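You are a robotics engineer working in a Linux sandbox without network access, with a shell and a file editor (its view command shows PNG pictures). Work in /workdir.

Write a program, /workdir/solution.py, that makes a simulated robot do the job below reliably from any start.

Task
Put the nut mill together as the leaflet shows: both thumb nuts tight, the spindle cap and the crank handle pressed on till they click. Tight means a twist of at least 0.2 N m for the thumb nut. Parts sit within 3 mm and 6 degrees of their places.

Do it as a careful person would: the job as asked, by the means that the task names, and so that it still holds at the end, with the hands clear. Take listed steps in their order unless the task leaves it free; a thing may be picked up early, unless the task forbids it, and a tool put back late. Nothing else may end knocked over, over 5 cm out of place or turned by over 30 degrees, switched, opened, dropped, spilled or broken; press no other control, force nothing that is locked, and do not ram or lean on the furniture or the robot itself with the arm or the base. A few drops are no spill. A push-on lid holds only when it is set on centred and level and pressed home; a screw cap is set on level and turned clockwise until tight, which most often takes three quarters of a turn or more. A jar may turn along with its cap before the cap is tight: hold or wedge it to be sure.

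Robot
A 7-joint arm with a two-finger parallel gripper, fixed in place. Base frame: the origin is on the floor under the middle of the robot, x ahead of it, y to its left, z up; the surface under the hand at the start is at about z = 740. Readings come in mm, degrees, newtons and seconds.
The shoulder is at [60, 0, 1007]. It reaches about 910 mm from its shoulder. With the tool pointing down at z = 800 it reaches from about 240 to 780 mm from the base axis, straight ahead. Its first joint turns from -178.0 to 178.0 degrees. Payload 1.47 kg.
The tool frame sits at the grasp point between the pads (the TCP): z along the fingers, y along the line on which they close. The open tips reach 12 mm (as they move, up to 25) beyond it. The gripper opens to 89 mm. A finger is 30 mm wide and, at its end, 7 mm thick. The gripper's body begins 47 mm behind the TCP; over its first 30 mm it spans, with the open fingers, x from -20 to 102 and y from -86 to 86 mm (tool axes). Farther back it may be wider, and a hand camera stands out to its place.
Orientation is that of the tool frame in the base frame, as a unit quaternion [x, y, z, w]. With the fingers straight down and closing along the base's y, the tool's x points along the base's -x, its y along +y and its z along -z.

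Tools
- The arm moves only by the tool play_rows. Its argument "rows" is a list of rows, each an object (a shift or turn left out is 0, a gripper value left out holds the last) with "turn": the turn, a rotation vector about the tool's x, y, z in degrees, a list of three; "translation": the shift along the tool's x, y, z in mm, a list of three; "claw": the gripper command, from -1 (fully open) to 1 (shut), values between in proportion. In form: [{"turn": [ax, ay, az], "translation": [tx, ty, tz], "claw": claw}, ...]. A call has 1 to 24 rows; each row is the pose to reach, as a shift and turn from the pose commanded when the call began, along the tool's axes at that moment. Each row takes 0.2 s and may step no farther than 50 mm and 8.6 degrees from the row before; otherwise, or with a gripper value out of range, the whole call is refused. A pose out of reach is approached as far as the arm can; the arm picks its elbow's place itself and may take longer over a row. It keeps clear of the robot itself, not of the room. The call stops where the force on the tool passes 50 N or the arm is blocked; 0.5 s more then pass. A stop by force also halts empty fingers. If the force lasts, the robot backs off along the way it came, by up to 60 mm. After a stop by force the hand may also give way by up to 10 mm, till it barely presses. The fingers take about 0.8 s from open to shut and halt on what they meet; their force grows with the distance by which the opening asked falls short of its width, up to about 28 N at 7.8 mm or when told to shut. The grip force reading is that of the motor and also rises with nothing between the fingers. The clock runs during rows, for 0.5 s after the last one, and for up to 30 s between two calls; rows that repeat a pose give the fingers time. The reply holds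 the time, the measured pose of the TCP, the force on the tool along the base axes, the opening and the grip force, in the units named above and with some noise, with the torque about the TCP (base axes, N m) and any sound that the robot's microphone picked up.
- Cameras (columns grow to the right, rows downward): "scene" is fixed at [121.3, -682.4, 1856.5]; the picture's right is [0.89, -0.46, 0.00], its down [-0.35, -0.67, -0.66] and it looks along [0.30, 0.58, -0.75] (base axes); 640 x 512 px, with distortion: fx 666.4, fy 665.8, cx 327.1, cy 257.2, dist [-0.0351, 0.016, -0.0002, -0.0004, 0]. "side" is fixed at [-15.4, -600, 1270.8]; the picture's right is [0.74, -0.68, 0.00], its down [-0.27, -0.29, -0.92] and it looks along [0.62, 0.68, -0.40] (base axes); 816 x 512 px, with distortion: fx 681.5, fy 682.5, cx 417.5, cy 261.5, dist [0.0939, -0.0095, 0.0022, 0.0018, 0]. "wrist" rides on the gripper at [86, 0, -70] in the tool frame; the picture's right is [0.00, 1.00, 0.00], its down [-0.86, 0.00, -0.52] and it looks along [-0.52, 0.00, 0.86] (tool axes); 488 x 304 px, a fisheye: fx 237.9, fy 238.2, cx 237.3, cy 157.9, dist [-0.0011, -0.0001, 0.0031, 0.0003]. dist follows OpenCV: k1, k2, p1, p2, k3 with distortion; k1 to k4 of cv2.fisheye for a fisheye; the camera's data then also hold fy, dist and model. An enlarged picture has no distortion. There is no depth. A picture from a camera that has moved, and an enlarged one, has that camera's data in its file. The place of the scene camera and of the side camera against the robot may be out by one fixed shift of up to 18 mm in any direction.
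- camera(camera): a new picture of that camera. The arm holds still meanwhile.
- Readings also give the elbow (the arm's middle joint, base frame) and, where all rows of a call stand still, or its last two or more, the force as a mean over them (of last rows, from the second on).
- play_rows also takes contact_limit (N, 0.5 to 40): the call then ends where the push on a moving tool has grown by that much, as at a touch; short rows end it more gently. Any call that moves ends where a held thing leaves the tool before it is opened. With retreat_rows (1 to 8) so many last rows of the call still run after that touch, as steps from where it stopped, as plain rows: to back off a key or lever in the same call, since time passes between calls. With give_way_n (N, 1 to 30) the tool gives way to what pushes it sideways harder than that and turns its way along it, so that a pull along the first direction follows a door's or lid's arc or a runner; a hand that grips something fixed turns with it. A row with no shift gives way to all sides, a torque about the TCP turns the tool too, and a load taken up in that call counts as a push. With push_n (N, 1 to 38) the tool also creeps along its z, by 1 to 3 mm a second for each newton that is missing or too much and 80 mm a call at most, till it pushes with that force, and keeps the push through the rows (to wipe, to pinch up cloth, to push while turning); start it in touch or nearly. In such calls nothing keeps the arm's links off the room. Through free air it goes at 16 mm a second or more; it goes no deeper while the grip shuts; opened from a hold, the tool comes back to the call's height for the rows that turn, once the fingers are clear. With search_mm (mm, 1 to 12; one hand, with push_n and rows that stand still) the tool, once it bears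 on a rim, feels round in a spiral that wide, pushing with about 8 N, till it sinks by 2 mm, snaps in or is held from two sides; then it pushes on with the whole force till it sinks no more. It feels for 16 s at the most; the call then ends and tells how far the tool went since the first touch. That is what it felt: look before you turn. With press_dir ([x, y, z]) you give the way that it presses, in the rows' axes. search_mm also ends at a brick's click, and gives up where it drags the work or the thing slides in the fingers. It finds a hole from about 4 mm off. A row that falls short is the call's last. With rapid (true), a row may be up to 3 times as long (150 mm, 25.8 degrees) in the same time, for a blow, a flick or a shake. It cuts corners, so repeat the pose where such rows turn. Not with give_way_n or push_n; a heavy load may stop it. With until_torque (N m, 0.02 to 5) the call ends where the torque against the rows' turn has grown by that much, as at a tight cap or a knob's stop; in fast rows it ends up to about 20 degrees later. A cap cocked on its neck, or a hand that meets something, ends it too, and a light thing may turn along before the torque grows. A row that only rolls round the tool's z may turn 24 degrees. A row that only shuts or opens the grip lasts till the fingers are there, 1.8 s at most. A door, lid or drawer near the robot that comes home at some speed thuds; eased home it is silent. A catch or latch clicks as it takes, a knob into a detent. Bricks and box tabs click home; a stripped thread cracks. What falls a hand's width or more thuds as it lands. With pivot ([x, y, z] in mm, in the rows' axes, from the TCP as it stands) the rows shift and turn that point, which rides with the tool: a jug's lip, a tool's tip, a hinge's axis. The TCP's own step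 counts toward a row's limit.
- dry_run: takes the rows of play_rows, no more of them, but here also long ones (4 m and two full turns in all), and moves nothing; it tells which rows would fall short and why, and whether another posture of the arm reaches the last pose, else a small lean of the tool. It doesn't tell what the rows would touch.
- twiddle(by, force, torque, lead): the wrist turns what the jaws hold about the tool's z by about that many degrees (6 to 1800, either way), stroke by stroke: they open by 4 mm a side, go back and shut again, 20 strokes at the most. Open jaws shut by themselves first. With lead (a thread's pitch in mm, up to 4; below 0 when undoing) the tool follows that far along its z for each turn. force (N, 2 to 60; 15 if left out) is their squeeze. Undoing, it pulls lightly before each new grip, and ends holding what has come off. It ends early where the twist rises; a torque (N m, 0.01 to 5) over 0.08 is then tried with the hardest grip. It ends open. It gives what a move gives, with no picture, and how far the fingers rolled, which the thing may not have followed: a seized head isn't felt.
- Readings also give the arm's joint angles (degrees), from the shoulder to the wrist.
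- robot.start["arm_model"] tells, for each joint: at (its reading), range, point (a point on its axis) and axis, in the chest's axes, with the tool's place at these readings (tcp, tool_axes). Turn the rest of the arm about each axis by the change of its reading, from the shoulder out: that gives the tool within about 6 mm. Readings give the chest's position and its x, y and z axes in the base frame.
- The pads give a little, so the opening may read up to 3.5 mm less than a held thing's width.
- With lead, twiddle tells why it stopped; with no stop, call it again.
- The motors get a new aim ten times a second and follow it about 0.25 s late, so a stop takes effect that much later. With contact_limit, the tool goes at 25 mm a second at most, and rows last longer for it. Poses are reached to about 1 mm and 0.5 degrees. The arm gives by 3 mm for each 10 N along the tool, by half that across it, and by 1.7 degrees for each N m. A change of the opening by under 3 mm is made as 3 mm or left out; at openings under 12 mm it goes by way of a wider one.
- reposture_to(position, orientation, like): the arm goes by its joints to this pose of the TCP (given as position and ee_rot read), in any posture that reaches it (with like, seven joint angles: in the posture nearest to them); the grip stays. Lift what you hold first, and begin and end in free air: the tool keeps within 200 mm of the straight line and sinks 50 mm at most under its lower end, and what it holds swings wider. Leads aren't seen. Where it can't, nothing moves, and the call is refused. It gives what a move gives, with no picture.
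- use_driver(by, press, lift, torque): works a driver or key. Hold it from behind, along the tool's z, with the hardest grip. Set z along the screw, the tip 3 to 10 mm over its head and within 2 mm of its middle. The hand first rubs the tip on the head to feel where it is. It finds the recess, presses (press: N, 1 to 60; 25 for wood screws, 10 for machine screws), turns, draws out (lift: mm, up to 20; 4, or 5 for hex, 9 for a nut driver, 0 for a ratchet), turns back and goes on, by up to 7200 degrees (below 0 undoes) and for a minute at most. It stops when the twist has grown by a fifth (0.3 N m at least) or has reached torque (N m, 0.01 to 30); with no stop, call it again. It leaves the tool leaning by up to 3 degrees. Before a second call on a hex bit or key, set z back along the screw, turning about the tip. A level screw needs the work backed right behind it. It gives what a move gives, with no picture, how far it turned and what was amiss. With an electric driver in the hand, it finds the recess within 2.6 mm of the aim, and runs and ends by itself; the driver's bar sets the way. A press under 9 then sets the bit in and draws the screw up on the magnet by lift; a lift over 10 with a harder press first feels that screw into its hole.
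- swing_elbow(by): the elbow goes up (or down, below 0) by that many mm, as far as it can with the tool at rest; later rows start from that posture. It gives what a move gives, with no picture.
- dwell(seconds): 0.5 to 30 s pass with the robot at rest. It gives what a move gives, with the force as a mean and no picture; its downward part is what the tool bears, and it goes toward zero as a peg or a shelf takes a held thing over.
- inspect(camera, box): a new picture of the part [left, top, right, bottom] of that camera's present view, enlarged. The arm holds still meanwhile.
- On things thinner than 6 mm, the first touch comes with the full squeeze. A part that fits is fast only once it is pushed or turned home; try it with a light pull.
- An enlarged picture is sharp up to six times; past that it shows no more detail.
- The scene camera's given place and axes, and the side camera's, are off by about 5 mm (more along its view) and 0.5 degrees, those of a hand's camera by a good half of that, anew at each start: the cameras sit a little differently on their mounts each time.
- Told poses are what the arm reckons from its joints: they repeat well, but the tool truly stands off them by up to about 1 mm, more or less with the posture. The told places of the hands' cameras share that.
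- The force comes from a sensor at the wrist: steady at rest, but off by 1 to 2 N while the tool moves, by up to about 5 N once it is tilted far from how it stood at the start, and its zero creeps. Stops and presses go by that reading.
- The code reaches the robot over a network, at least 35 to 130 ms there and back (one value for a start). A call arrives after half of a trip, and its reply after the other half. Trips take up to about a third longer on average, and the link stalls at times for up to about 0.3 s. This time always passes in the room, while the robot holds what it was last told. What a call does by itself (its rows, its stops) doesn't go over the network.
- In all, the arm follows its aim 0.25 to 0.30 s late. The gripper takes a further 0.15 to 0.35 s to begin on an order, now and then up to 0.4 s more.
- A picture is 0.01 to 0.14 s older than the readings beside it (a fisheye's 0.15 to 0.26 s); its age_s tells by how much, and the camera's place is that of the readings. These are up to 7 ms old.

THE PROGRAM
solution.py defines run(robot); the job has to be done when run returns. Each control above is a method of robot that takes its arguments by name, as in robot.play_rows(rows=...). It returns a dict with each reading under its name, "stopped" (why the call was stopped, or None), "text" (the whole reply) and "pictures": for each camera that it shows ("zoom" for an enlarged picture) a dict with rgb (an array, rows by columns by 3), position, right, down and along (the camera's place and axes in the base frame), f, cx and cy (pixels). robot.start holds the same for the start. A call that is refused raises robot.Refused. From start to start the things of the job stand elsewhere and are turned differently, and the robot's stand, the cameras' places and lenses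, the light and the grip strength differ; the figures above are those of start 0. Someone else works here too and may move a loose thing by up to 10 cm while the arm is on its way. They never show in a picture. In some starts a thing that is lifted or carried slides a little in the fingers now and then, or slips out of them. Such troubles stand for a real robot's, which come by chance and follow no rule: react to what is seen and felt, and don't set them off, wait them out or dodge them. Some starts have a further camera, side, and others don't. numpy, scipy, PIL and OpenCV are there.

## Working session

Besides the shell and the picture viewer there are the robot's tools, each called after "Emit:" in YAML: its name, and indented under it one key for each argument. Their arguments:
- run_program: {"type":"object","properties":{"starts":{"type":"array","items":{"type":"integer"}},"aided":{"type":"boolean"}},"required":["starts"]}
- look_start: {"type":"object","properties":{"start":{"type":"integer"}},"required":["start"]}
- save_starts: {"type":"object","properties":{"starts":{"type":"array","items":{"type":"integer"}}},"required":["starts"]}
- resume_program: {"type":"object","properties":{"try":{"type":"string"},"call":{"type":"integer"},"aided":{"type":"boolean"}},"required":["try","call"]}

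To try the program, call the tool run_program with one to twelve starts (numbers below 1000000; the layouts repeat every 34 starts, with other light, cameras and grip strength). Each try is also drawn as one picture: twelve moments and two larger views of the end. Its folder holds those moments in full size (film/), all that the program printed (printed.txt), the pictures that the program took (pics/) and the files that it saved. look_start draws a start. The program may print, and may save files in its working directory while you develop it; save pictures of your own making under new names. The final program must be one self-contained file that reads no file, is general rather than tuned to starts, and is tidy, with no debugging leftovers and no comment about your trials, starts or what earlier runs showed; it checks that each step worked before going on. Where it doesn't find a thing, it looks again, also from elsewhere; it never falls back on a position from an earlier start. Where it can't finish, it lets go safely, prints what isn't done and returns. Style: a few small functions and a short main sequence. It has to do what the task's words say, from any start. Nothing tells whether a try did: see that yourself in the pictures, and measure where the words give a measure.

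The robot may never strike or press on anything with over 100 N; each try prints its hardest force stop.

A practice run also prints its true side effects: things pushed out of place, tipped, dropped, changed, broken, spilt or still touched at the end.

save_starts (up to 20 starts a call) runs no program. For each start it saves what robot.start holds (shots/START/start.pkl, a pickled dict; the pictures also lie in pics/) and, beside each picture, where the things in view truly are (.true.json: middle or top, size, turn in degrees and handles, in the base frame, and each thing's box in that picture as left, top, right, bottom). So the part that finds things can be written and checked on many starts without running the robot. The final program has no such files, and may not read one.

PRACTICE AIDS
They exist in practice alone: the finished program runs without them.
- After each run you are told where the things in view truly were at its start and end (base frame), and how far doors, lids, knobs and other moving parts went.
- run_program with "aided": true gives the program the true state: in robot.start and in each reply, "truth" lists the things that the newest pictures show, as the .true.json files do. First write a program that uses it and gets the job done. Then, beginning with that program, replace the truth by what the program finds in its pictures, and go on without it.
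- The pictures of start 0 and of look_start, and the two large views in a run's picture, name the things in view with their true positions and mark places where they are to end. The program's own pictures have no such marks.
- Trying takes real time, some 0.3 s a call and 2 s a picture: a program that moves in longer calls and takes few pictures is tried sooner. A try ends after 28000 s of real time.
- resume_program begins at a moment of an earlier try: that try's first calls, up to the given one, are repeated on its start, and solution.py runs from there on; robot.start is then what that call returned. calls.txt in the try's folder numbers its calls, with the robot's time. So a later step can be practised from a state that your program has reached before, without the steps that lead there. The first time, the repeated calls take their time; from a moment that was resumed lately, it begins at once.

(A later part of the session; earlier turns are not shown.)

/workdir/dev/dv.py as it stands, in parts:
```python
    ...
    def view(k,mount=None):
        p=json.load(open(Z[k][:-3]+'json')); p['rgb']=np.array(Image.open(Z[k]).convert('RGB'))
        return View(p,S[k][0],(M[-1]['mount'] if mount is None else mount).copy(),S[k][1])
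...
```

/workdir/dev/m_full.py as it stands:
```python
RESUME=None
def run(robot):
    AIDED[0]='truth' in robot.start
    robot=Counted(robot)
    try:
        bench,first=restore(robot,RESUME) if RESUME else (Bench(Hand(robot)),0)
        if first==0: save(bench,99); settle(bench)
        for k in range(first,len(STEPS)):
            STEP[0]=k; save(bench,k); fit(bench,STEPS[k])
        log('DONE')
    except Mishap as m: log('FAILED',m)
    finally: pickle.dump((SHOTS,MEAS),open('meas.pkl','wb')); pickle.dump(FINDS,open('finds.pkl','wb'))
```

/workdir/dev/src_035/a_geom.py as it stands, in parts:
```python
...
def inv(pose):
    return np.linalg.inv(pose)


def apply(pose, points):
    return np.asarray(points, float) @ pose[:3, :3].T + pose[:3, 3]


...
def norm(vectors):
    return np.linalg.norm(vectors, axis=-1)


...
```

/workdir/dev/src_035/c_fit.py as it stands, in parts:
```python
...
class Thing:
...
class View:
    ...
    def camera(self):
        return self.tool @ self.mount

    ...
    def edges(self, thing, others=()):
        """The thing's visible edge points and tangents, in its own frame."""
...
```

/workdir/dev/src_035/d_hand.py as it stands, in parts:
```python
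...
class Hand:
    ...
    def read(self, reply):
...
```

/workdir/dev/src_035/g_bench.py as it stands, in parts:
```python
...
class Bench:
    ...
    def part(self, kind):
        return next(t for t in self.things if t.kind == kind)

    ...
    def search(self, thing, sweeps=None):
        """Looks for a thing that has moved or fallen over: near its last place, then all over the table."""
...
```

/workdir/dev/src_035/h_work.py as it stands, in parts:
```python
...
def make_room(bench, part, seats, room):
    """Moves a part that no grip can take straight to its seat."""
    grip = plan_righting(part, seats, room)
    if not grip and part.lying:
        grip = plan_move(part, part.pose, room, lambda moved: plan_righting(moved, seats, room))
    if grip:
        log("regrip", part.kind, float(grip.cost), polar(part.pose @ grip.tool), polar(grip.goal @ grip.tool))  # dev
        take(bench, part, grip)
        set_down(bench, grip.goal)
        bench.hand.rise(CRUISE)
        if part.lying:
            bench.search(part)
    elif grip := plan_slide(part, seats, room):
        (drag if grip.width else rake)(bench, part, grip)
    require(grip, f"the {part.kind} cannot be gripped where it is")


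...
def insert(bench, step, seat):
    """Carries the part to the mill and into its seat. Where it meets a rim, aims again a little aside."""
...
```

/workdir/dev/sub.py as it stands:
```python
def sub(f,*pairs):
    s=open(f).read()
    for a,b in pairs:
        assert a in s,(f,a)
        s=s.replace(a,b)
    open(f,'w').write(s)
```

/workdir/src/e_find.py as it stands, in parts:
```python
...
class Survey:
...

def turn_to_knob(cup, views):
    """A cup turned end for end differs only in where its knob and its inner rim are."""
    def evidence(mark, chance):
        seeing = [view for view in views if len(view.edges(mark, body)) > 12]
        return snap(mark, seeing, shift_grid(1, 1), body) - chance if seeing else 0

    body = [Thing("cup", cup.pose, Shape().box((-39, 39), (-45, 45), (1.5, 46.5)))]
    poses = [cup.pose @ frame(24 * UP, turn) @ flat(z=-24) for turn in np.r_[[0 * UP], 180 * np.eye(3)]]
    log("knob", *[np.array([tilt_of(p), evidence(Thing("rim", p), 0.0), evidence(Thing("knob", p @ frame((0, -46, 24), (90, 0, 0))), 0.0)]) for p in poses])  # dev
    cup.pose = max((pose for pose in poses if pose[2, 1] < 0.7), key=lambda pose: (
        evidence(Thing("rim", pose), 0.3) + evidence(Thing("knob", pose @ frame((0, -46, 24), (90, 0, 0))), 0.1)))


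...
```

Emit:
run_program:
  starts: [1,4,6,9,7,10]
  aided: true

```text
start 1: the program ran to its end; ended at 151 s after 93 calls; force stops 0; side effects: none; picture: runs/036_start1/film.png
truly, at the start (base frame, mm): nut mill base middle [438.0, 68.0, 825.0], turned 107.0 degrees; meal cup middle [648.0, 264.0, 764.0], turned -82.0 degrees; mill deck middle [785.0, 252.0, 750.0], turned -83.0 degrees; burr ring middle [619.0, -122.0, 754.0], turned 4.0 degrees; burr spindle middle [819.0, 133.0, 813.0], turned -87.0 degrees; feed auger middle [501.0, -212.0, 756.0], turned -140.0 degrees; copper hopper middle [751.0, -184.0, 766.0], turned -86.0 degrees; spacer sleeve middle [826.0, 28.0, 777.0], turned -99.0 degrees; spacer sleeve middle [751.0, -116.0, 777.0], turned -84.0 degrees; mill bridge middle [738.0, 19.0, 744.0], turned 93.0 degrees; blue thrust collar middle [684.0, -87.0, 746.0], turned -73.0 degrees; red setting ring middle [592.0, -197.0, 745.0], turned -143.0 degrees; mill crank middle [494.0, -79.0, 756.0], turned -61.0 degrees; thumb nut middle [513.0, 229.0, 747.0], turned 50.0 degrees; thumb nut middle [563.0, 79.0, 747.0], turned -73.0 degrees; spindle cap middle [565.0, -17.0, 749.0], turned 170.0 degrees
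truly, at the end (base frame, mm): nut mill base middle [438.0, 68.0, 825.0], turned 107.0 degrees; meal cup middle [449.0, 71.0, 776.0], turned 108.0 degrees; mill deck middle [785.0, 252.0, 750.0], turned -83.0 degrees; burr ring middle [619.0, -122.0, 754.0], turned 4.0 degrees; burr spindle middle [819.0, 133.0, 813.0], turned -87.0 degrees; feed auger middle [501.0, -212.0, 756.0], turned -140.0 degrees; copper hopper middle [751.0, -184.0, 766.0], turned -86.0 degrees; spacer sleeve middle [826.0, 28.0, 777.0], turned -99.0 degrees; spacer sleeve middle [751.0, -116.0, 777.0], turned -84.0 degrees; mill bridge middle [738.0, 19.0, 744.0], turned 93.0 degrees; blue thrust collar middle [684.0, -87.0, 746.0], turned -73.0 degrees; red setting ring middle [592.0, -197.0, 745.0], turned -143.0 degrees; mill crank middle [494.0, -79.0, 756.0], turned -61.0 degrees; thumb nut middle [513.0, 229.0, 747.0], turned 50.0 degrees; thumb nut middle [563.0, 79.0, 747.0], turned -73.0 degrees; spindle cap middle [565.0, -17.0, 749.0], turned 170.0 degrees
DONE

start 4: the program ran to its end; ended at 604 s after 365 calls; force stops 0; side effects: none; picture: runs/036_start4/film.png
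truly, at the start (base frame, mm): nut mill base middle [530.0, 60.0, 825.0], turned -90.0 degrees; meal cup middle [345.0, 183.0, 764.0], turned -33.0 degrees; mill deck middle [664.0, 256.0, 750.0], turned -100.0 degrees; burr ring middle [374.0, -23.0, 754.0], turned 45.0 degrees; burr spindle middle [715.0, 89.0, 813.0], turned -90.0 degrees; feed auger middle [677.0, -121.0, 756.0], turned 55.0 degrees; copper hopper middle [731.0, -224.0, 766.0], turned -127.0 degrees; spacer sleeve middle [692.0, -33.0, 777.0], turned -78.0 degrees; spacer sleeve middle [736.0, -121.0, 777.0], turned -71.0 degrees; mill bridge middle [651.0, 73.0, 744.0], turned -93.0 degrees; blue thrust collar middle [449.0, -212.0, 746.0], turned 92.0 degrees; red setting ring middle [291.0, -185.0, 745.0], turned -60.0 degrees; mill crank middle [614.0, -178.0, 756.0], turned -1.0 degrees; thumb nut middle [500.0, 250.0, 747.0], turned -51.0 degrees; thumb nut middle [565.0, -46.0, 747.0], turned 149.0 degrees; spindle cap middle [491.0, -243.0, 749.0], turned -22.0 degrees
truly, at the end (base frame, mm): nut mill base middle [530.0, 60.0, 825.0], turned -90.0 degrees; meal cup middle [519.0, 59.0, 776.0], turned -90.0 degrees; mill deck middle [664.0, 256.0, 750.0], turned -100.0 degrees; burr ring middle [374.0, -23.0, 754.0], turned 45.0 degrees; burr spindle middle [715.0, 89.0, 813.0], turned -90.0 degrees; feed auger middle [677.0, -121.0, 756.0], turned 55.0 degrees; copper hopper middle [731.0, -224.0, 766.0], turned -127.0 degrees; spacer sleeve middle [692.0, -33.0, 777.0], turned -78.0 degrees; spacer sleeve middle [736.0, -121.0, 777.0], turned -71.0 degrees; mill bridge middle [651.0, 73.0, 744.0], turned -93.0 degrees; blue thrust collar middle [449.0, -212.0, 746.0], turned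 92.0 degrees; red setting ring middle [291.0, -185.0, 745.0], turned -60.0 degrees; mill crank middle [614.0, -178.0, 756.0], turned -1.0 degrees; thumb nut middle [500.0, 250.0, 747.0], turned -51.0 degrees; thumb nut middle [565.0, -46.0, 747.0], turned 149.0 degrees; spindle cap middle [491.0, -243.0, 749.0], turned -22.0 degrees
something is in the way of the cup; looking again
the part has slipped out of the fingers; looking again
DONE

start 6: the program ran to its end; ended at 143 s after 92 calls; force stops 0; side effects: none; picture: runs/036_start6/film.png
truly, at the start (base frame, mm): nut mill base middle [593.0, 10.0, 825.0], turned -97.0 degrees; meal cup middle [575.0, 258.0, 764.0], turned -91.0 degrees; mill deck middle [738.0, 246.0, 750.0], turned -98.0 degrees; burr ring middle [700.0, -121.0, 754.0], turned 103.0 degrees; burr spindle middle [668.0, 135.0, 813.0], turned -127.0 degrees; feed auger middle [619.0, -107.0, 756.0], turned -162.0 degrees; copper hopper middle [784.0, -219.0, 766.0], turned -150.0 degrees; spacer sleeve middle [779.0, -6.0, 777.0], turned -72.0 degrees; spacer sleeve middle [696.0, -34.0, 777.0], turned -73.0 degrees; mill bridge middle [758.0, 98.0, 744.0], turned -71.0 degrees; blue thrust collar middle [461.0, 149.0, 746.0], turned -179.0 degrees; red setting ring middle [491.0, -207.0, 745.0], turned -174.0 degrees; mill crank middle [470.0, 5.0, 756.0], turned -57.0 degrees; thumb nut middle [390.0, 110.0, 747.0], turned 11.0 degrees; thumb nut middle [571.0, 125.0, 747.0], turned 152.0 degrees; spindle cap middle [587.0, -190.0, 749.0], turned -35.0 degrees
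truly, at the end (base frame, mm): nut mill base middle [593.0, 10.0, 825.0], turned -97.0 degrees; meal cup middle [582.0, 11.0, 776.0], turned -97.0 degrees; mill deck middle [738.0, 246.0, 750.0], turned -98.0 degrees; burr ring middle [700.0, -121.0, 754.0], turned 103.0 degrees; burr spindle middle [668.0, 135.0, 813.0], turned -127.0 degrees; feed auger middle [619.0, -107.0, 756.0], turned -162.0 degrees; copper hopper middle [784.0, -219.0, 766.0], turned -150.0 degrees; spacer sleeve middle [779.0, -6.0, 777.0], turned -72.0 degrees; spacer sleeve middle [696.0, -34.0, 777.0], turned -73.0 degrees; mill bridge middle [758.0, 98.0, 744.0], turned -71.0 degrees; blue thrust collar middle [461.0, 149.0, 746.0], turned -179.0 degrees; red setting ring middle [491.0, -207.0, 745.0], turned -174.0 degrees; mill crank middle [470.0, 5.0, 756.0], turned -57.0 degrees; thumb nut middle [390.0, 110.0, 747.0], turned 11.0 degrees; thumb nut middle [571.0, 125.0, 747.0], turned 152.0 degrees; spindle cap middle [587.0, -190.0, 749.0], turned -35.0 degrees
DONE

start 9: the program ran to its end; ended at 147 s after 92 calls; force stops 0; side effects: none; picture: runs/036_start9/film.png
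truly, at the start (base frame, mm): nut mill base middle [577.0, 153.0, 825.0], turned -89.0 degrees; meal cup middle [575.0, 365.0, 764.0], turned -85.0 degrees; mill deck middle [723.0, 357.0, 750.0], turned -93.0 degrees; burr ring middle [541.0, 270.0, 754.0], turned -109.0 degrees; burr spindle middle [764.0, 222.0, 813.0], turned -94.0 degrees; feed auger middle [458.0, 57.0, 756.0], turned -109.0 degrees; copper hopper middle [578.0, -32.0, 766.0], turned 116.0 degrees; spacer sleeve middle [778.0, 121.0, 777.0], turned -74.0 degrees; spacer sleeve middle [690.0, -50.0, 777.0], turned -57.0 degrees; mill bridge middle [725.0, 99.0, 744.0], turned -84.0 degrees; blue thrust collar middle [665.0, 45.0, 746.0], turned 60.0 degrees; red setting ring middle [673.0, -130.0, 745.0], turned -37.0 degrees; mill crank middle [439.0, 129.0, 756.0], turned -31.0 degrees; thumb nut middle [477.0, 297.0, 747.0], turned -60.0 degrees; thumb nut middle [695.0, 207.0, 747.0], turned 37.0 degrees; spindle cap middle [385.0, 60.0, 749.0], turned -19.0 degrees
truly, at the end (base frame, mm): nut mill base middle [577.0, 153.0, 825.0], turned -89.0 degrees; meal cup middle [566.0, 153.0, 776.0], turned -89.0 degrees; mill deck middle [723.0, 357.0, 750.0], turned -93.0 degrees; burr ring middle [541.0, 270.0, 754.0], turned -109.0 degrees; burr spindle middle [764.0, 222.0, 813.0], turned -94.0 degrees; feed auger middle [458.0, 57.0, 756.0], turned -109.0 degrees; copper hopper middle [578.0, -32.0, 766.0], turned 116.0 degrees; spacer sleeve middle [778.0, 121.0, 777.0], turned -74.0 degrees; spacer sleeve middle [690.0, -50.0, 777.0], turned -57.0 degrees; mill bridge middle [725.0, 99.0, 744.0], turned -84.0 degrees; blue thrust collar middle [665.0, 45.0, 746.0], turned 60.0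 degrees; red setting ring middle [673.0, -130.0, 745.0], turned -37.0 degrees; mill crank middle [439.0, 129.0, 756.0], turned -31.0 degrees; thumb nut middle [477.0, 297.0, 747.0], turned -60.0 degrees; thumb nut middle [695.0, 207.0, 747.0], turned 37.0 degrees; spindle cap middle [385.0, 60.0, 749.0], turned -19.0 degrees
DONE

start 7: the program ran to its end; ended at 152 s after 92 calls; force stops 0; side effects: none; picture: runs/036_start7/film.png
truly, at the start (base frame, mm): nut mill base middle [574.0, 91.0, 825.0], turned -86.0 degrees; meal cup middle [544.0, 309.0, 764.0], turned -83.0 degrees; mill deck middle [712.0, 298.0, 750.0], turned 3.0 degrees; burr ring middle [411.0, 70.0, 754.0], turned -34.0 degrees; burr spindle middle [775.0, 130.0, 813.0], turned -83.0 degrees; feed auger middle [546.0, -126.0, 756.0], turned -168.0 degrees; copper hopper middle [756.0, -149.0, 766.0], turned -76.0 degrees; spacer sleeve middle [766.0, 69.0, 777.0], turned -77.0 degrees; spacer sleeve middle [741.0, -36.0, 777.0], turned -119.0 degrees; mill bridge middle [693.0, 125.0, 744.0], turned -91.0 degrees; blue thrust collar middle [452.0, -31.0, 746.0], turned -114.0 degrees; red setting ring middle [668.0, -186.0, 745.0], turned 114.0 degrees; mill crank middle [567.0, -63.0, 756.0], turned 160.0 degrees; thumb nut middle [399.0, 244.0, 747.0], turned 81.0 degrees; thumb nut middle [558.0, 219.0, 747.0], turned 171.0 degrees; spindle cap middle [464.0, -80.0, 749.0], turned 164.0 degrees
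truly, at the end (base frame, mm): nut mill base middle [574.0, 91.0, 825.0], turned -86.0 degrees; meal cup middle [563.0, 91.0, 776.0], turned -86.0 degrees; mill deck middle [712.0, 298.0, 750.0], turned 3.0 degrees; burr ring middle [411.0, 70.0, 754.0], turned -34.0 degrees; burr spindle middle [775.0, 130.0, 813.0], turned -83.0 degrees; feed auger middle [546.0, -126.0, 756.0], turned -168.0 degrees; copper hopper middle [756.0, -149.0, 766.0], turned -76.0 degrees; spacer sleeve middle [766.0, 69.0, 777.0], turned -77.0 degrees; spacer sleeve middle [741.0, -36.0, 777.0], turned -119.0 degrees; mill bridge middle [693.0, 125.0, 744.0], turned -91.0 degrees; blue thrust collar middle [452.0, -31.0, 746.0], turned -114.0 degrees; red setting ring middle [668.0, -186.0, 745.0], turned 114.0 degrees; mill crank middle [567.0, -63.0, 756.0], turned 160.0 degrees; thumb nut middle [399.0, 244.0, 747.0], turned 81.0 degrees; thumb nut middle [558.0, 219.0, 747.0], turned 171.0 degrees; spindle cap middle [464.0, -80.0, 749.0], turned 164.0 degrees
DONE

start 10: the program ran to its end; ended at 149 s after 93 calls; force stops 0; side effects: none; picture: runs/036_start10/film.png
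truly, at the start (base frame, mm): nut mill base middle [527.0, 128.0, 825.0], turned -94.0 degrees; meal cup middle [376.0, 256.0, 764.0], turned 145.0 degrees; mill deck middle [626.0, 289.0, 750.0], turned -84.0 degrees; burr ring middle [376.0, -56.0, 754.0], turned 106.0 degrees; burr spindle middle [711.0, 176.0, 813.0], turned -79.0 degrees; feed auger middle [545.0, 31.0, 756.0], turned -8.0 degrees; copper hopper middle [661.0, -120.0, 766.0], turned -100.0 degrees; spacer sleeve middle [702.0, 46.0, 777.0], turned -77.0 degrees; spacer sleeve middle [714.0, -17.0, 777.0], turned -111.0 degrees; mill bridge middle [390.0, 93.0, 744.0], turned 64.0 degrees; blue thrust collar middle [746.0, -203.0, 746.0], turned -143.0 degrees; red setting ring middle [542.0, -55.0, 745.0], turned 49.0 degrees; mill crank middle [580.0, -140.0, 756.0], turned 80.0 degrees; thumb nut middle [630.0, 180.0, 747.0], turned -110.0 degrees; thumb nut middle [719.0, 102.0, 747.0], turned 167.0 degrees; spindle cap middle [362.0, -156.0, 749.0], turned 5.0 degrees
truly, at the end (base frame, mm): nut mill base middle [527.0, 128.0, 825.0], turned -94.0 degrees; meal cup middle [516.0, 128.0, 776.0], turned -94.0 degrees; mill deck middle [626.0, 289.0, 750.0], turned -84.0 degrees; burr ring middle [376.0, -56.0, 754.0], turned 106.0 degrees; burr spindle middle [711.0, 176.0, 813.0], turned -79.0 degrees; feed auger middle [545.0, 31.0, 756.0], turned -8.0 degrees; copper hopper middle [661.0, -120.0, 766.0], turned -100.0 degrees; spacer sleeve middle [702.0, 46.0, 777.0], turned -77.0 degrees; spacer sleeve middle [714.0, -17.0, 777.0], turned -111.0 degrees; mill bridge middle [390.0, 93.0, 744.0], turned 64.0 degrees; blue thrust collar middle [746.0, -203.0, 746.0], turned -143.0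 degrees; red setting ring middle [542.0, -55.0, 745.0], turned 49.0 degrees; mill crank middle [580.0, -140.0, 756.0], turned 80.0 degrees; thumb nut middle [630.0, 180.0, 747.0], turned -110.0 degrees; thumb nut middle [719.0, 102.0, 747.0], turned 167.0 degrees; spindle cap middle [362.0, -156.0, 749.0], turned 5.0 degrees
DONE
```

```bash
cd /workdir; for s in 1 6 9 7 10; do grep -h -E "LAY|FOUND|MISHAP|regrip" runs/036_start$s/log.txt | cut -c1-200; done; echo; grep -v -E "  see|there\?|feel|  >" runs/036_start4/log.txt | sed -n '20,200p' | cut -c1-230
```

```text
[60] NOLAY 0
[60] NOLAY 0
[60] NOLAY 0
[60] NOLAY 0
[60] NOLAY 0

[60] find cap | 0.72 0.00 [ 492. -243.] up | 0.27 0.37 [481. 656.] up | 0.25 0.15 [563. 640.] up | 0.23 0.30 [651. 656.] up
[60] mount [ 88.96   1.42 -72.06] [-24.43 -24.28  87.32]
[60] === step 0 t 66.00
[70]    grasped 80.00 [0.4  1.44 0.93]
[84] LAY cup [392. 196. 797.] 90.00 [-0. -1.  0.] TRUE [-144.3 -140.8    0. ] tilt 90 yaw 122.0
[97] find cup | 0.69 0.00 [396. 197.] 122 | 0.37 0.00 [405. 202.] 122 | 0.36 0.00 [403. 202.] 126 | 0.27 0.00 [387. 199.] 122
[97] knob [90.   0.7  0.6] [90.    0.37  0.  ] [90.    0.37  0.6 ] [90.   0.7  0. ]
[101] find cup | 0.68 0.00 [396. 196.] 122 | 0.47 0.00 [403. 200.] 122 | 0.31 0.01 [405. 200.] 123 | 0.28 0.00 [388. 201.] 123
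[101] knob [90.    0.77  0.59] [90.   0.8  0. ] [90.    0.8   0.59] [90.    0.77  0.  ]
[102] FOUND cup 90.00 [395.58 195.9  797.  ] [ 0. -1. -0.] TRUE [-144.3 -140.8    0. ] tilt 90 yaw 122.0
[111]    grasped 48.00 [ 1.34 -0.89 -2.25]
[125] LAY cup [380. 120. 780.] 90.00 [-1.  0.  0.] TRUE [ -62.2 -146.6    0. ] tilt 90 yaw 48.0
[138] find cup | 0.71 0.00 [382. 130.] 148 | 0.40 0.00 [388. 139.] 148 | 0.38 0.00 [376. 119.] 148 | 0.28 0.19 [430. 440.] 2
[138] knob [90.    0.85 -0.01] [90.    0.42  0.36] [90.    0.42 -0.01] [90.    0.85  0.36]
[142] find cup | 0.67 0.00 [381. 119.] 148 | 0.43 0.00 [387. 137.] 148 | 0.42 0.00 [375. 119.] 148
[142] knob [90.    0.    0.24] [90.    0.82 -0.03] [90.    0.82  0.24] [90.    0.   -0.03]
[143] FOUND cup 90.00 [381.15 118.63 780.  ] [-1.  0. -0.] TRUE [ -62.2 -146.6    0. ] tilt 90 yaw 48.0
[143] === step 1 t 226.80
[143] regrip cup 6.81 [  13.6   368.28  821.1  -135.6   -35.  ] [ 28.86 414.36 829.77 -28.86  55.  ]
[152]    grasped 48.00 [-0.26  1.44  0.83]
[178] find cup | 0.64 0.00 [402. 200.] 90 | 0.14 0.12 [ 376. -266.] 90 | -0.07 0.17 [ 594. -121.] 86 | -0.10 0.17 [ 394. -220.] 0
[178] knob [90.    0.47  0.62] [90.    0.68  0.  ] [90.    0.68  0.62] [90.    0.47  0.  ]
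[182] find cup | 0.74 0.00 [403. 199.] -90
[182] knob [90.    0.8   0.63] [90.    0.81  0.  ] [90.    0.81  0.63] [90.   0.8  0. ]
[182] UNTWIST [73.1, -31.1, -26.5, 133.5, -17.0, 72.8, 49.1]
[184] regrip cup 6.46 [ 26.95 451.91 813.59  63.05 -35.  ] [ 22.88 406.15 769.32  37.12  55.  ]
[193]    grasped 80.00 [-0.8   0.06 -1.16]
[206] UNTWIST [56.7, -70.9, -51.6, 168.1, -24.7, 26.9, -29.0]
[208] plan cup 2.77 [ 21.43 393.19 801.49 -51.43   0.  ] [  7.24 485.8  813.49 -97.08   0.  ]
[217] MISHAP something is in the way of the cup False hand at [ -80.71 -164.1    73.4 ]
[232] find cup | 0.72 0.00 [389. 184.] 150 | 0.40 0.06 [389. 184.] up | 0.34 0.00 [380. 189.] 150 | 0.27 0.00 [398. 177.] 148
[232] knob [180.     0.    -0.03] [0.   0.06 0.32] [ 0.    0.06 -0.03] [180.     0.     0.32]
[236] find cup | 0.64 0.00 [389. 179.] 150 | 0.29 0.00 [397. 178.] 150 | 0.27 0.06 [389. 183.] up | 0.24 0.00 [380. 188.] 150
[236] knob [180.     0.     0.14] [0.   0.01 0.01] [0.   0.01 0.14] [180.     0.     0.01]
[236] UNTWIST [60.0, -32.8, -16.9, 136.3, -11.8, 73.7, 45.0]
[238] regrip cup 6.88 [  22.94  408.16  771.59 -142.94  -35.  ] [ 25.76 426.61 811.32  34.24  55.  ]
[247]    grasped 80.00 [0.19 1.4  1.28]
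[248] MISHAP the part has slipped out of the fingers False hand at [ -94.69 -154.36  135.5 ]
[263] find cup | 0.69 0.00 [394. 187.] 152 | 0.38 0.07 [393. 183.] up | 0.35 0.17 [431. 455.] 0 | 0.31 0.00 [399. 198.] 152
[263] knob [180.     0.    -0.02] [0.   0.05 0.25] [ 0.    0.05 -0.02] [180.     0.     0.25]
[267] find cup | 0.68 0.00 [393. 183.] 151 | 0.35 0.00 [398. 197.] 151 | 0.31 0.00 [386. 174.] 151 | 0.30 0.06 [393. 183.] up
[267] knob [180.     0.     0.18] [0.   0.02 0.  ] [0.   0.02 0.18] [180.   0.   0.]
[267] UNTWIST [61.8, -32.5, -18.4, 136.0, -12.8, 73.0, 45.7]
[269] regrip cup 6.88 [  23.16  414.13  771.59 -142.16  -35.  ] [ 25.76 426.61 811.32  34.24  55.  ]
[278]    grasped 80.00 [0.29 1.44 1.41]
[305] find cup | 0.71 0.00 [389. 196.] 60 | 0.39 0.00 [375. 204.] 60 | 0.39 0.00 [396. 192.] 60 | 0.10 0.17 [ 373. -265.] 90
[305] knob [90.    0.65  0.61] [90.    0.82  0.  ] [90.    0.82  0.61] [90.    0.65  0.  ]
[309] find cup | 0.65 0.00 [388. 195.] -121 | 0.49 0.00 [394. 193.] 60 | 0.31 0.00 [377. 202.] 60
[309] knob [90.    0.    0.57] [90.    0.81  0.  ] [90.    0.81  0.57] [90.  0.  0.]
[309] UNTWIST [68.9, -33.1, -22.5, 135.6, -15.1, 73.4, 48.3]
[311] regrip cup 6.28 [ 27.06 439.32 813.59  31.94 -35.  ] [ 22.88 406.15 769.32  37.12  55.  ]
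[320]    grasped 80.00 [ 0.11 -0.79 -1.66]
[331] UNTWIST [56.7, -73.0, -53.0, 168.8, -28.6, 27.2, -27.0]
[333] plan cup 3.12 [ 21.43 393.19 801.49 128.57   0.  ] [  7.24 485.8  813.49  82.92  -0.  ]
[342]    grasped 4.80 [-0.71  0.27  0.05]
[356]    lowered to 0.01
[360]    cup home 4.80 [-2.22  0.09  0.68]
[364] SEAT cup 0.86 [-1.54 -1.58  0.27] 0.20 TRUE [ 1.  0. 12.] tilt 0 yaw 0.0
[365] DONE
```

View /workdir/runs/036_start4/film.png

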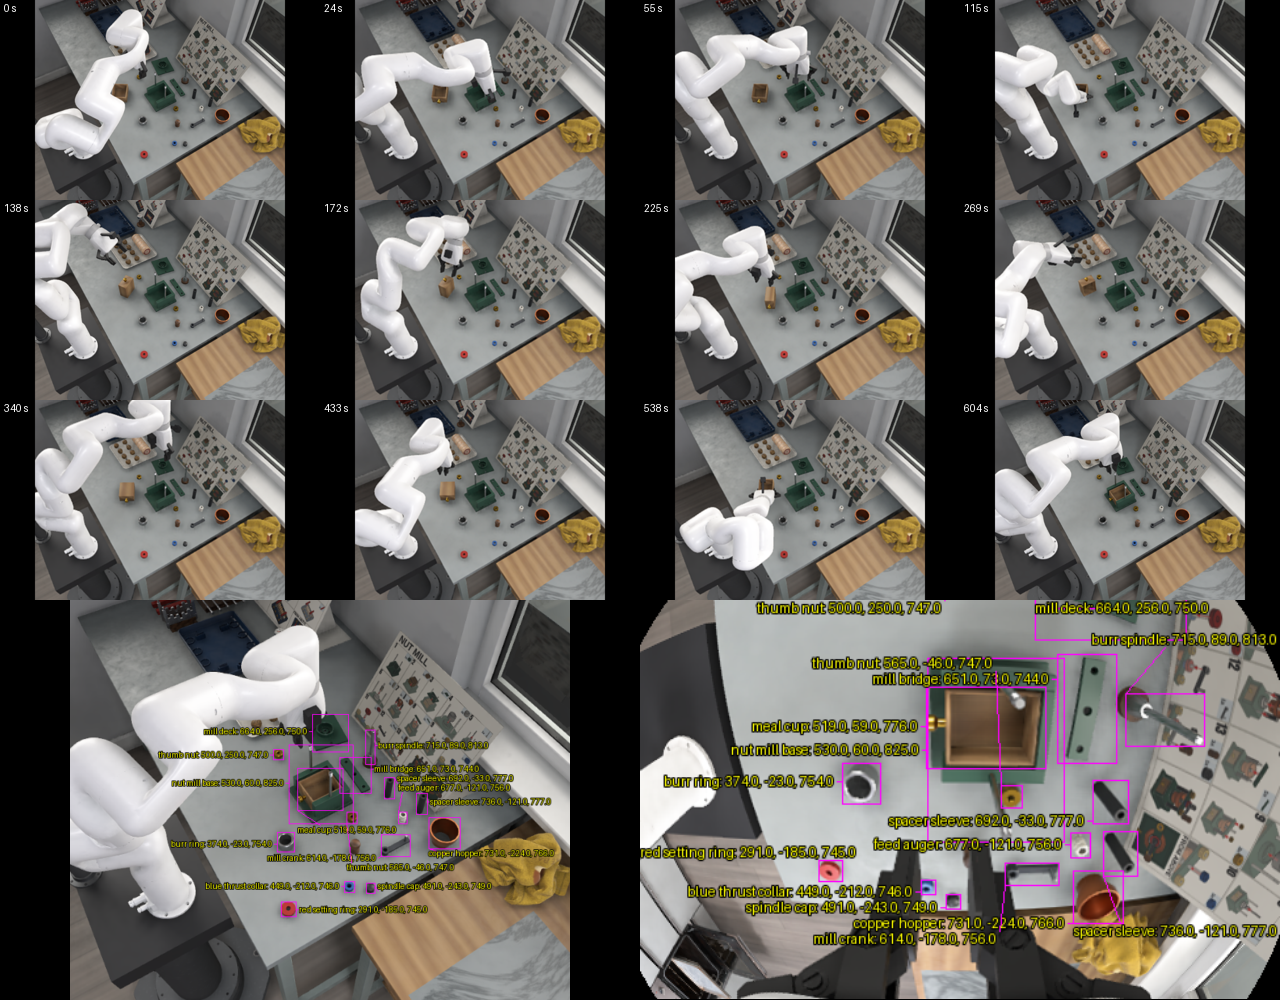

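```bash
cd /workdir && cat > dev/t_edit.py <<'EOF'
from sub import sub
sub('src/e_find.py',
('''    def evidence(mark, chance):
        seeing = [view for view in views if len(view.edges(mark, body)) > 12]
''','''    def evidence(mark, chance, steepest=180):
        seeing = [view for view in views if len(view.edges(mark, body)) > 12 and off_axis(mark, view) < steepest]
'''),
('''        evidence(Thing("rim", pose), 0.3) + evidence(''','''        evidence(Thing("rim", pose), 0.3, 68) + evidence('''),
('''evidence(Thing("rim", p), 0.0)''','''evidence(Thing("rim", p), 0.0, 68)'''),
('''def turn_to_knob(cup, views):''','''def off_axis(thing, view):
    """The angle between the thing's axis and the way to the camera."""
    eye = apply(inv(thing.pose), view.camera[:3, 3])
    return np.degrees(np.arctan2(norm(eye[:2]), eye[2]))


def turn_to_knob(cup, views):'''))
sub('src/h_work.py',
('''        if part.lying:
            bench.search(part)
''','''        if part.lying and part.kind != "cup":  # it may have rolled
            bench.search(part)
'''))
EOF
cd dev && python3 - <<'EOF'
import os; os.chdir('/workdir'); import sys; sys.path.insert(0,'dev'); exec(open('dev/t_edit.py').read())
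EOF
cd /workdir; grep -n "off_axis" src/*.py; cat dev/dv.py; ls dev
```

```text
src/d_hand.py:149:        off_axis = norm(local[:, :2]) + 1e-9
src/d_hand.py:150:        pixels = local[:, :2] * (np.arctan2(off_axis, local[:, 2]) / off_axis * self.lens["f"])[:, None]
src/e_find.py:170:def off_axis(thing, view):
src/e_find.py:179:        seeing = [view for view in views if len(view.edges(mark, body)) > 12 and off_axis(mark, view) < steepest]
import sys,pickle,glob,json; sys.path.insert(0,'/workdir/dev')
from mont import *
import numpy as np
np.set_printoptions(precision=2, suppress=True, linewidth=200)
for f in sorted(glob.glob('/workdir/src/[a-y]_*.py')): exec(compile(open(f).read(),f,'exec'))
NAMES={'nut mill base':'base','meal cup':'cup','mill deck':'deck','burr ring':'burr ring','burr spindle':'spindle','feed auger':'auger','copper hopper':'hopper','spacer sleeve':'sleeve','mill bridge':'bridge','blue thrust collar':'collar','red setting ring':'red ring','mill crank':'crank','thumb nut':'nut','spindle cap':'cap','handle':'handle'}
def from_truth(t):
    k=NAMES[t['name']]; off={'cup':(0,11,0),'crank':(-32.75,0,0)}.get(k,(0,0,0))
    return Thing(k,flat(t['centre'][0],t['centre'][1],t['foot_top_z'][0],t['yaw'])@frame(off))
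def read_pose(r):
    T=np.eye(4); T[:3,:3]=Rotation.from_quat(r['ee_rot']).as_matrix(); T[:3,3]=r['position']; return T
def overlay(view,things,others=(),up=2):
    im=np.clip(np.exp(view.image)-20,0,255).astype(np.uint8); im=cv2.resize(im,None,fx=up,fy=up,interpolation=cv2.INTER_CUBIC)
    for t in things:
        rows=view.edges(t,others)
        if len(rows):
            for u,v in (view.pixels(apply(t.pose,rows[:,:3]))+0.5)*up-0.5: cv2.circle(im,(int(round(u)),int(round(v))),1,(255,0,255),-1)
    return im
def residuals(things,views,others=(),reach=0.6,show=True):
    import collections
    D=collections.defaultdict(list)
    for v in views:
        for t in things:
            rows=v.edges(t,others); tags=v.tags
            if len(rows)<4: continue
            px,n=v.normals(t.pose,rows); g,w=v.gaps(px,n,max(reach*v.scale(t.place),1.5))
            def sl(d): return ((v.pixels(apply(t.pose,rows[:,:3]+0.1*d))-px)*n).sum(1)*10
            out=np.zeros((len(rows),3))
            for i,(r,tag) in enumerate(zip(rows,tags)):
                if tag[0]=='circle': out[i,:2]=r[:2]-tag[3:5]
                elif tag[0]=='cone': out[i,:2]=r[:2]-tag[1:3]
                elif abs(r[5])>.5: out[i,0]=np.sign(r[0])
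                else:
                    out[i,:2]=np.abs([r[4],r[3]])*np.sign(r[:2])
            out/=norm(out)[:,None]+1e-9
            a,b=sl(out),sl(np.array([0,0,1.]))
            for i,tag in enumerate(tags): D[(t.kind,tag)].append((a[i],b[i],g[i],w[i],v.scale(t.place)))
    for k,l in D.items():
        a,b,g,w,s=np.array(l).T; A=np.c_[a,b]/s[:,None]; g=g/s; x=np.zeros(2)
        for it in range(8):
            W=w/(1+((g-A@x)/(0.5 if it<2 else 0.15))**2); x=np.linalg.solve(A.T@(A*W[:,None])+np.diag([.02,.05]),A.T@(g*W))
        if len(l)>=10: print(k,'n',len(l),'w %.2f'%w.mean(),'dr %.2f dz %.2f'%tuple(x),'mad %.2f'%np.median(abs(g-A@x)))
def truth(n):
    seen={}
    for f in glob.glob(f'/workdir/shots/{n%34}/pics/*.true.json'):
        for t in json.load(open(f))['things']: seen[(t['name'],tuple(t['centre']))]=t
    return [from_truth(t) for t in seen.values()]
def load(d,ids=None):
    import re
    n=int(re.search(r'start(\d+)',d).group(1))
    s=pickle.load(open(f'/workdir/shots/{n}/start.pkl','rb'))
    told=inv(read_pose(s))@camera_pose(s['pictures']['wrist']); mount=told.copy(); V=[]
    for k,f in enumerate(sorted(glob.glob(d+'/pics/*zoom.png'))):
        if ids is not None and k not in ids: V.append(None); continue
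        p=json.load(open(f[:-3]+'json')); p['rgb']=np.array(Image.open(f).convert('RGB'))
        V.append(View(p,camera_pose(p)@inv(told),mount,89))
    return n,told,mount,V
def calib(b,V,T=()):
    for v in V: pass
    snap(b,V,shift_grid(6,1,(-2,0,2)),T,blur=2)
    return refine([b],V,T,calibrate=True,reaches=(6,5,4,3,2,2,1.2,1.2,.8,.5,.5))

def load2(d):
    told,S=pickle.load(open(d+'/shots.pkl','rb')); mount=told.copy(); V=[]
    for f,(pose,op) in zip(sorted(glob.glob(d+'/pics/*zoom.png')),S):
        p=json.load(open(f[:-3]+'json')); p['rgb']=np.array(Image.open(f).convert('RGB'))
        V.append(View(p,pose,mount,op))
    return told,mount,V
def load3(d):
    S,M=pickle.load(open(d+'/meas.pkl','rb')); Z=sorted(glob.glob(d+'/pics/*zoom.png')); Z=Z[len(Z)-len(S):]
    def view(k,mount=None):
        p=json.load(open(Z[k][:-3]+'json')); p['rgb']=np.array(Image.open(Z[k]).convert('RGB'))
        return View(p,S[k][0],(M[-1]['mount'] if mount is None else mount).copy(),S[k][1])
    return view,M
def mill_at(step,pose):
    sh=base_shape()
    for s in STEPS[:step]: sh.add(SHAPES[s.kind],s.seat)
    return Thing('base',pose,sh)
def others_of(m): return [mill_at(m['step'],p) if k=='base' else Thing(k,p) for k,p in m['others']]
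def log(*a): pass
def state(f):
    _,k,d,ts,pts,rest=pickle.load(open(f,'rb')); T=[]
    for kind,p,sd in ts:
        t=Thing(kind,p)
        if sd: t.shape=Shape(); t.shape.__dict__.update(sd)
        T.append(t)
    return T,(rest if pts is None else ConvexHull(pts)),d
def scene(d,k):
    _,k,hd,ts,pts,rest=pickle.load(open(f'{d}/state{k:02d}.pkl','rb')); T=[mill_at(k,p) if sd else Thing(kind,p) for kind,p,sd in ts]
    return T,rest['outside'],rest['clutter']
def draw(T,extra=(),clutter=None,s=0.9):
    im=np.full((int(1100*s),int(800*s),3),255,np.uint8); px=lambda p:np.c_[(p[:,0]-180)*s,(550-p[:,1])*s].astype(np.int32)
    if clutter is not None:
        for u,v in px(CELLS[clutter>0]): 
            if 0<=v<len(im) and 0<=u<im.shape[1]: im[v,u]=(255,150,150)
    for t in T:
        cv2.polylines(im,[cv2.convexHull(px(t.skin))],True,(0,0,0)); cv2.putText(im,t.kind,tuple(map(int,px(t.middle[None])[0])),0,.35,(0,0,200))
    for t in extra: cv2.polylines(im,[cv2.convexHull(px(t.skin))],True,(255,0,0))
    return im
build.sh
common.py
dv.py
lay_data.py
layout0.pkl
layout1.pkl
layout11.pkl
layout12.pkl
layout14.pkl
layout2.pkl
layout4.pkl
layout6.pkl
layout8.pkl
layout9.pkl
lib0.py
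lint.sh
m_dry.py
m_exp1.py
m_exp2.py
m_full.py
m_grip.py
m_lay.py
m_survey.py
m_tip.py
meas0.py
meas1.py
meas2.py
meas3.py
meas4.py
meas5.py
mont.py
nutstate.pkl
old_find.txt
release.sh
src_015
src_017
src_023
src_025
src_029
src_030
src_035
sub.py
t_all.py
t_cal.py
t_chain.py
t_crops.py
t_edit.py
t_find.py
t_hand.py
t_lie.py
t_mc.py
t_plan.py
t_slide.py
t_stat.py
t_up.py
t_x.py
t_y.py
```

```bash
cd /workdir && sed -i 's/def off_axis(thing, view)/def view_angle(thing, view)/; s/off_axis(mark, view)/view_angle(mark, view)/' src/e_find.py && bash dev/build.sh dev/common.py dev/m_full.py && bash dev/lint.sh && cp -r src dev/src_037
```

```text
undefined: set()
```

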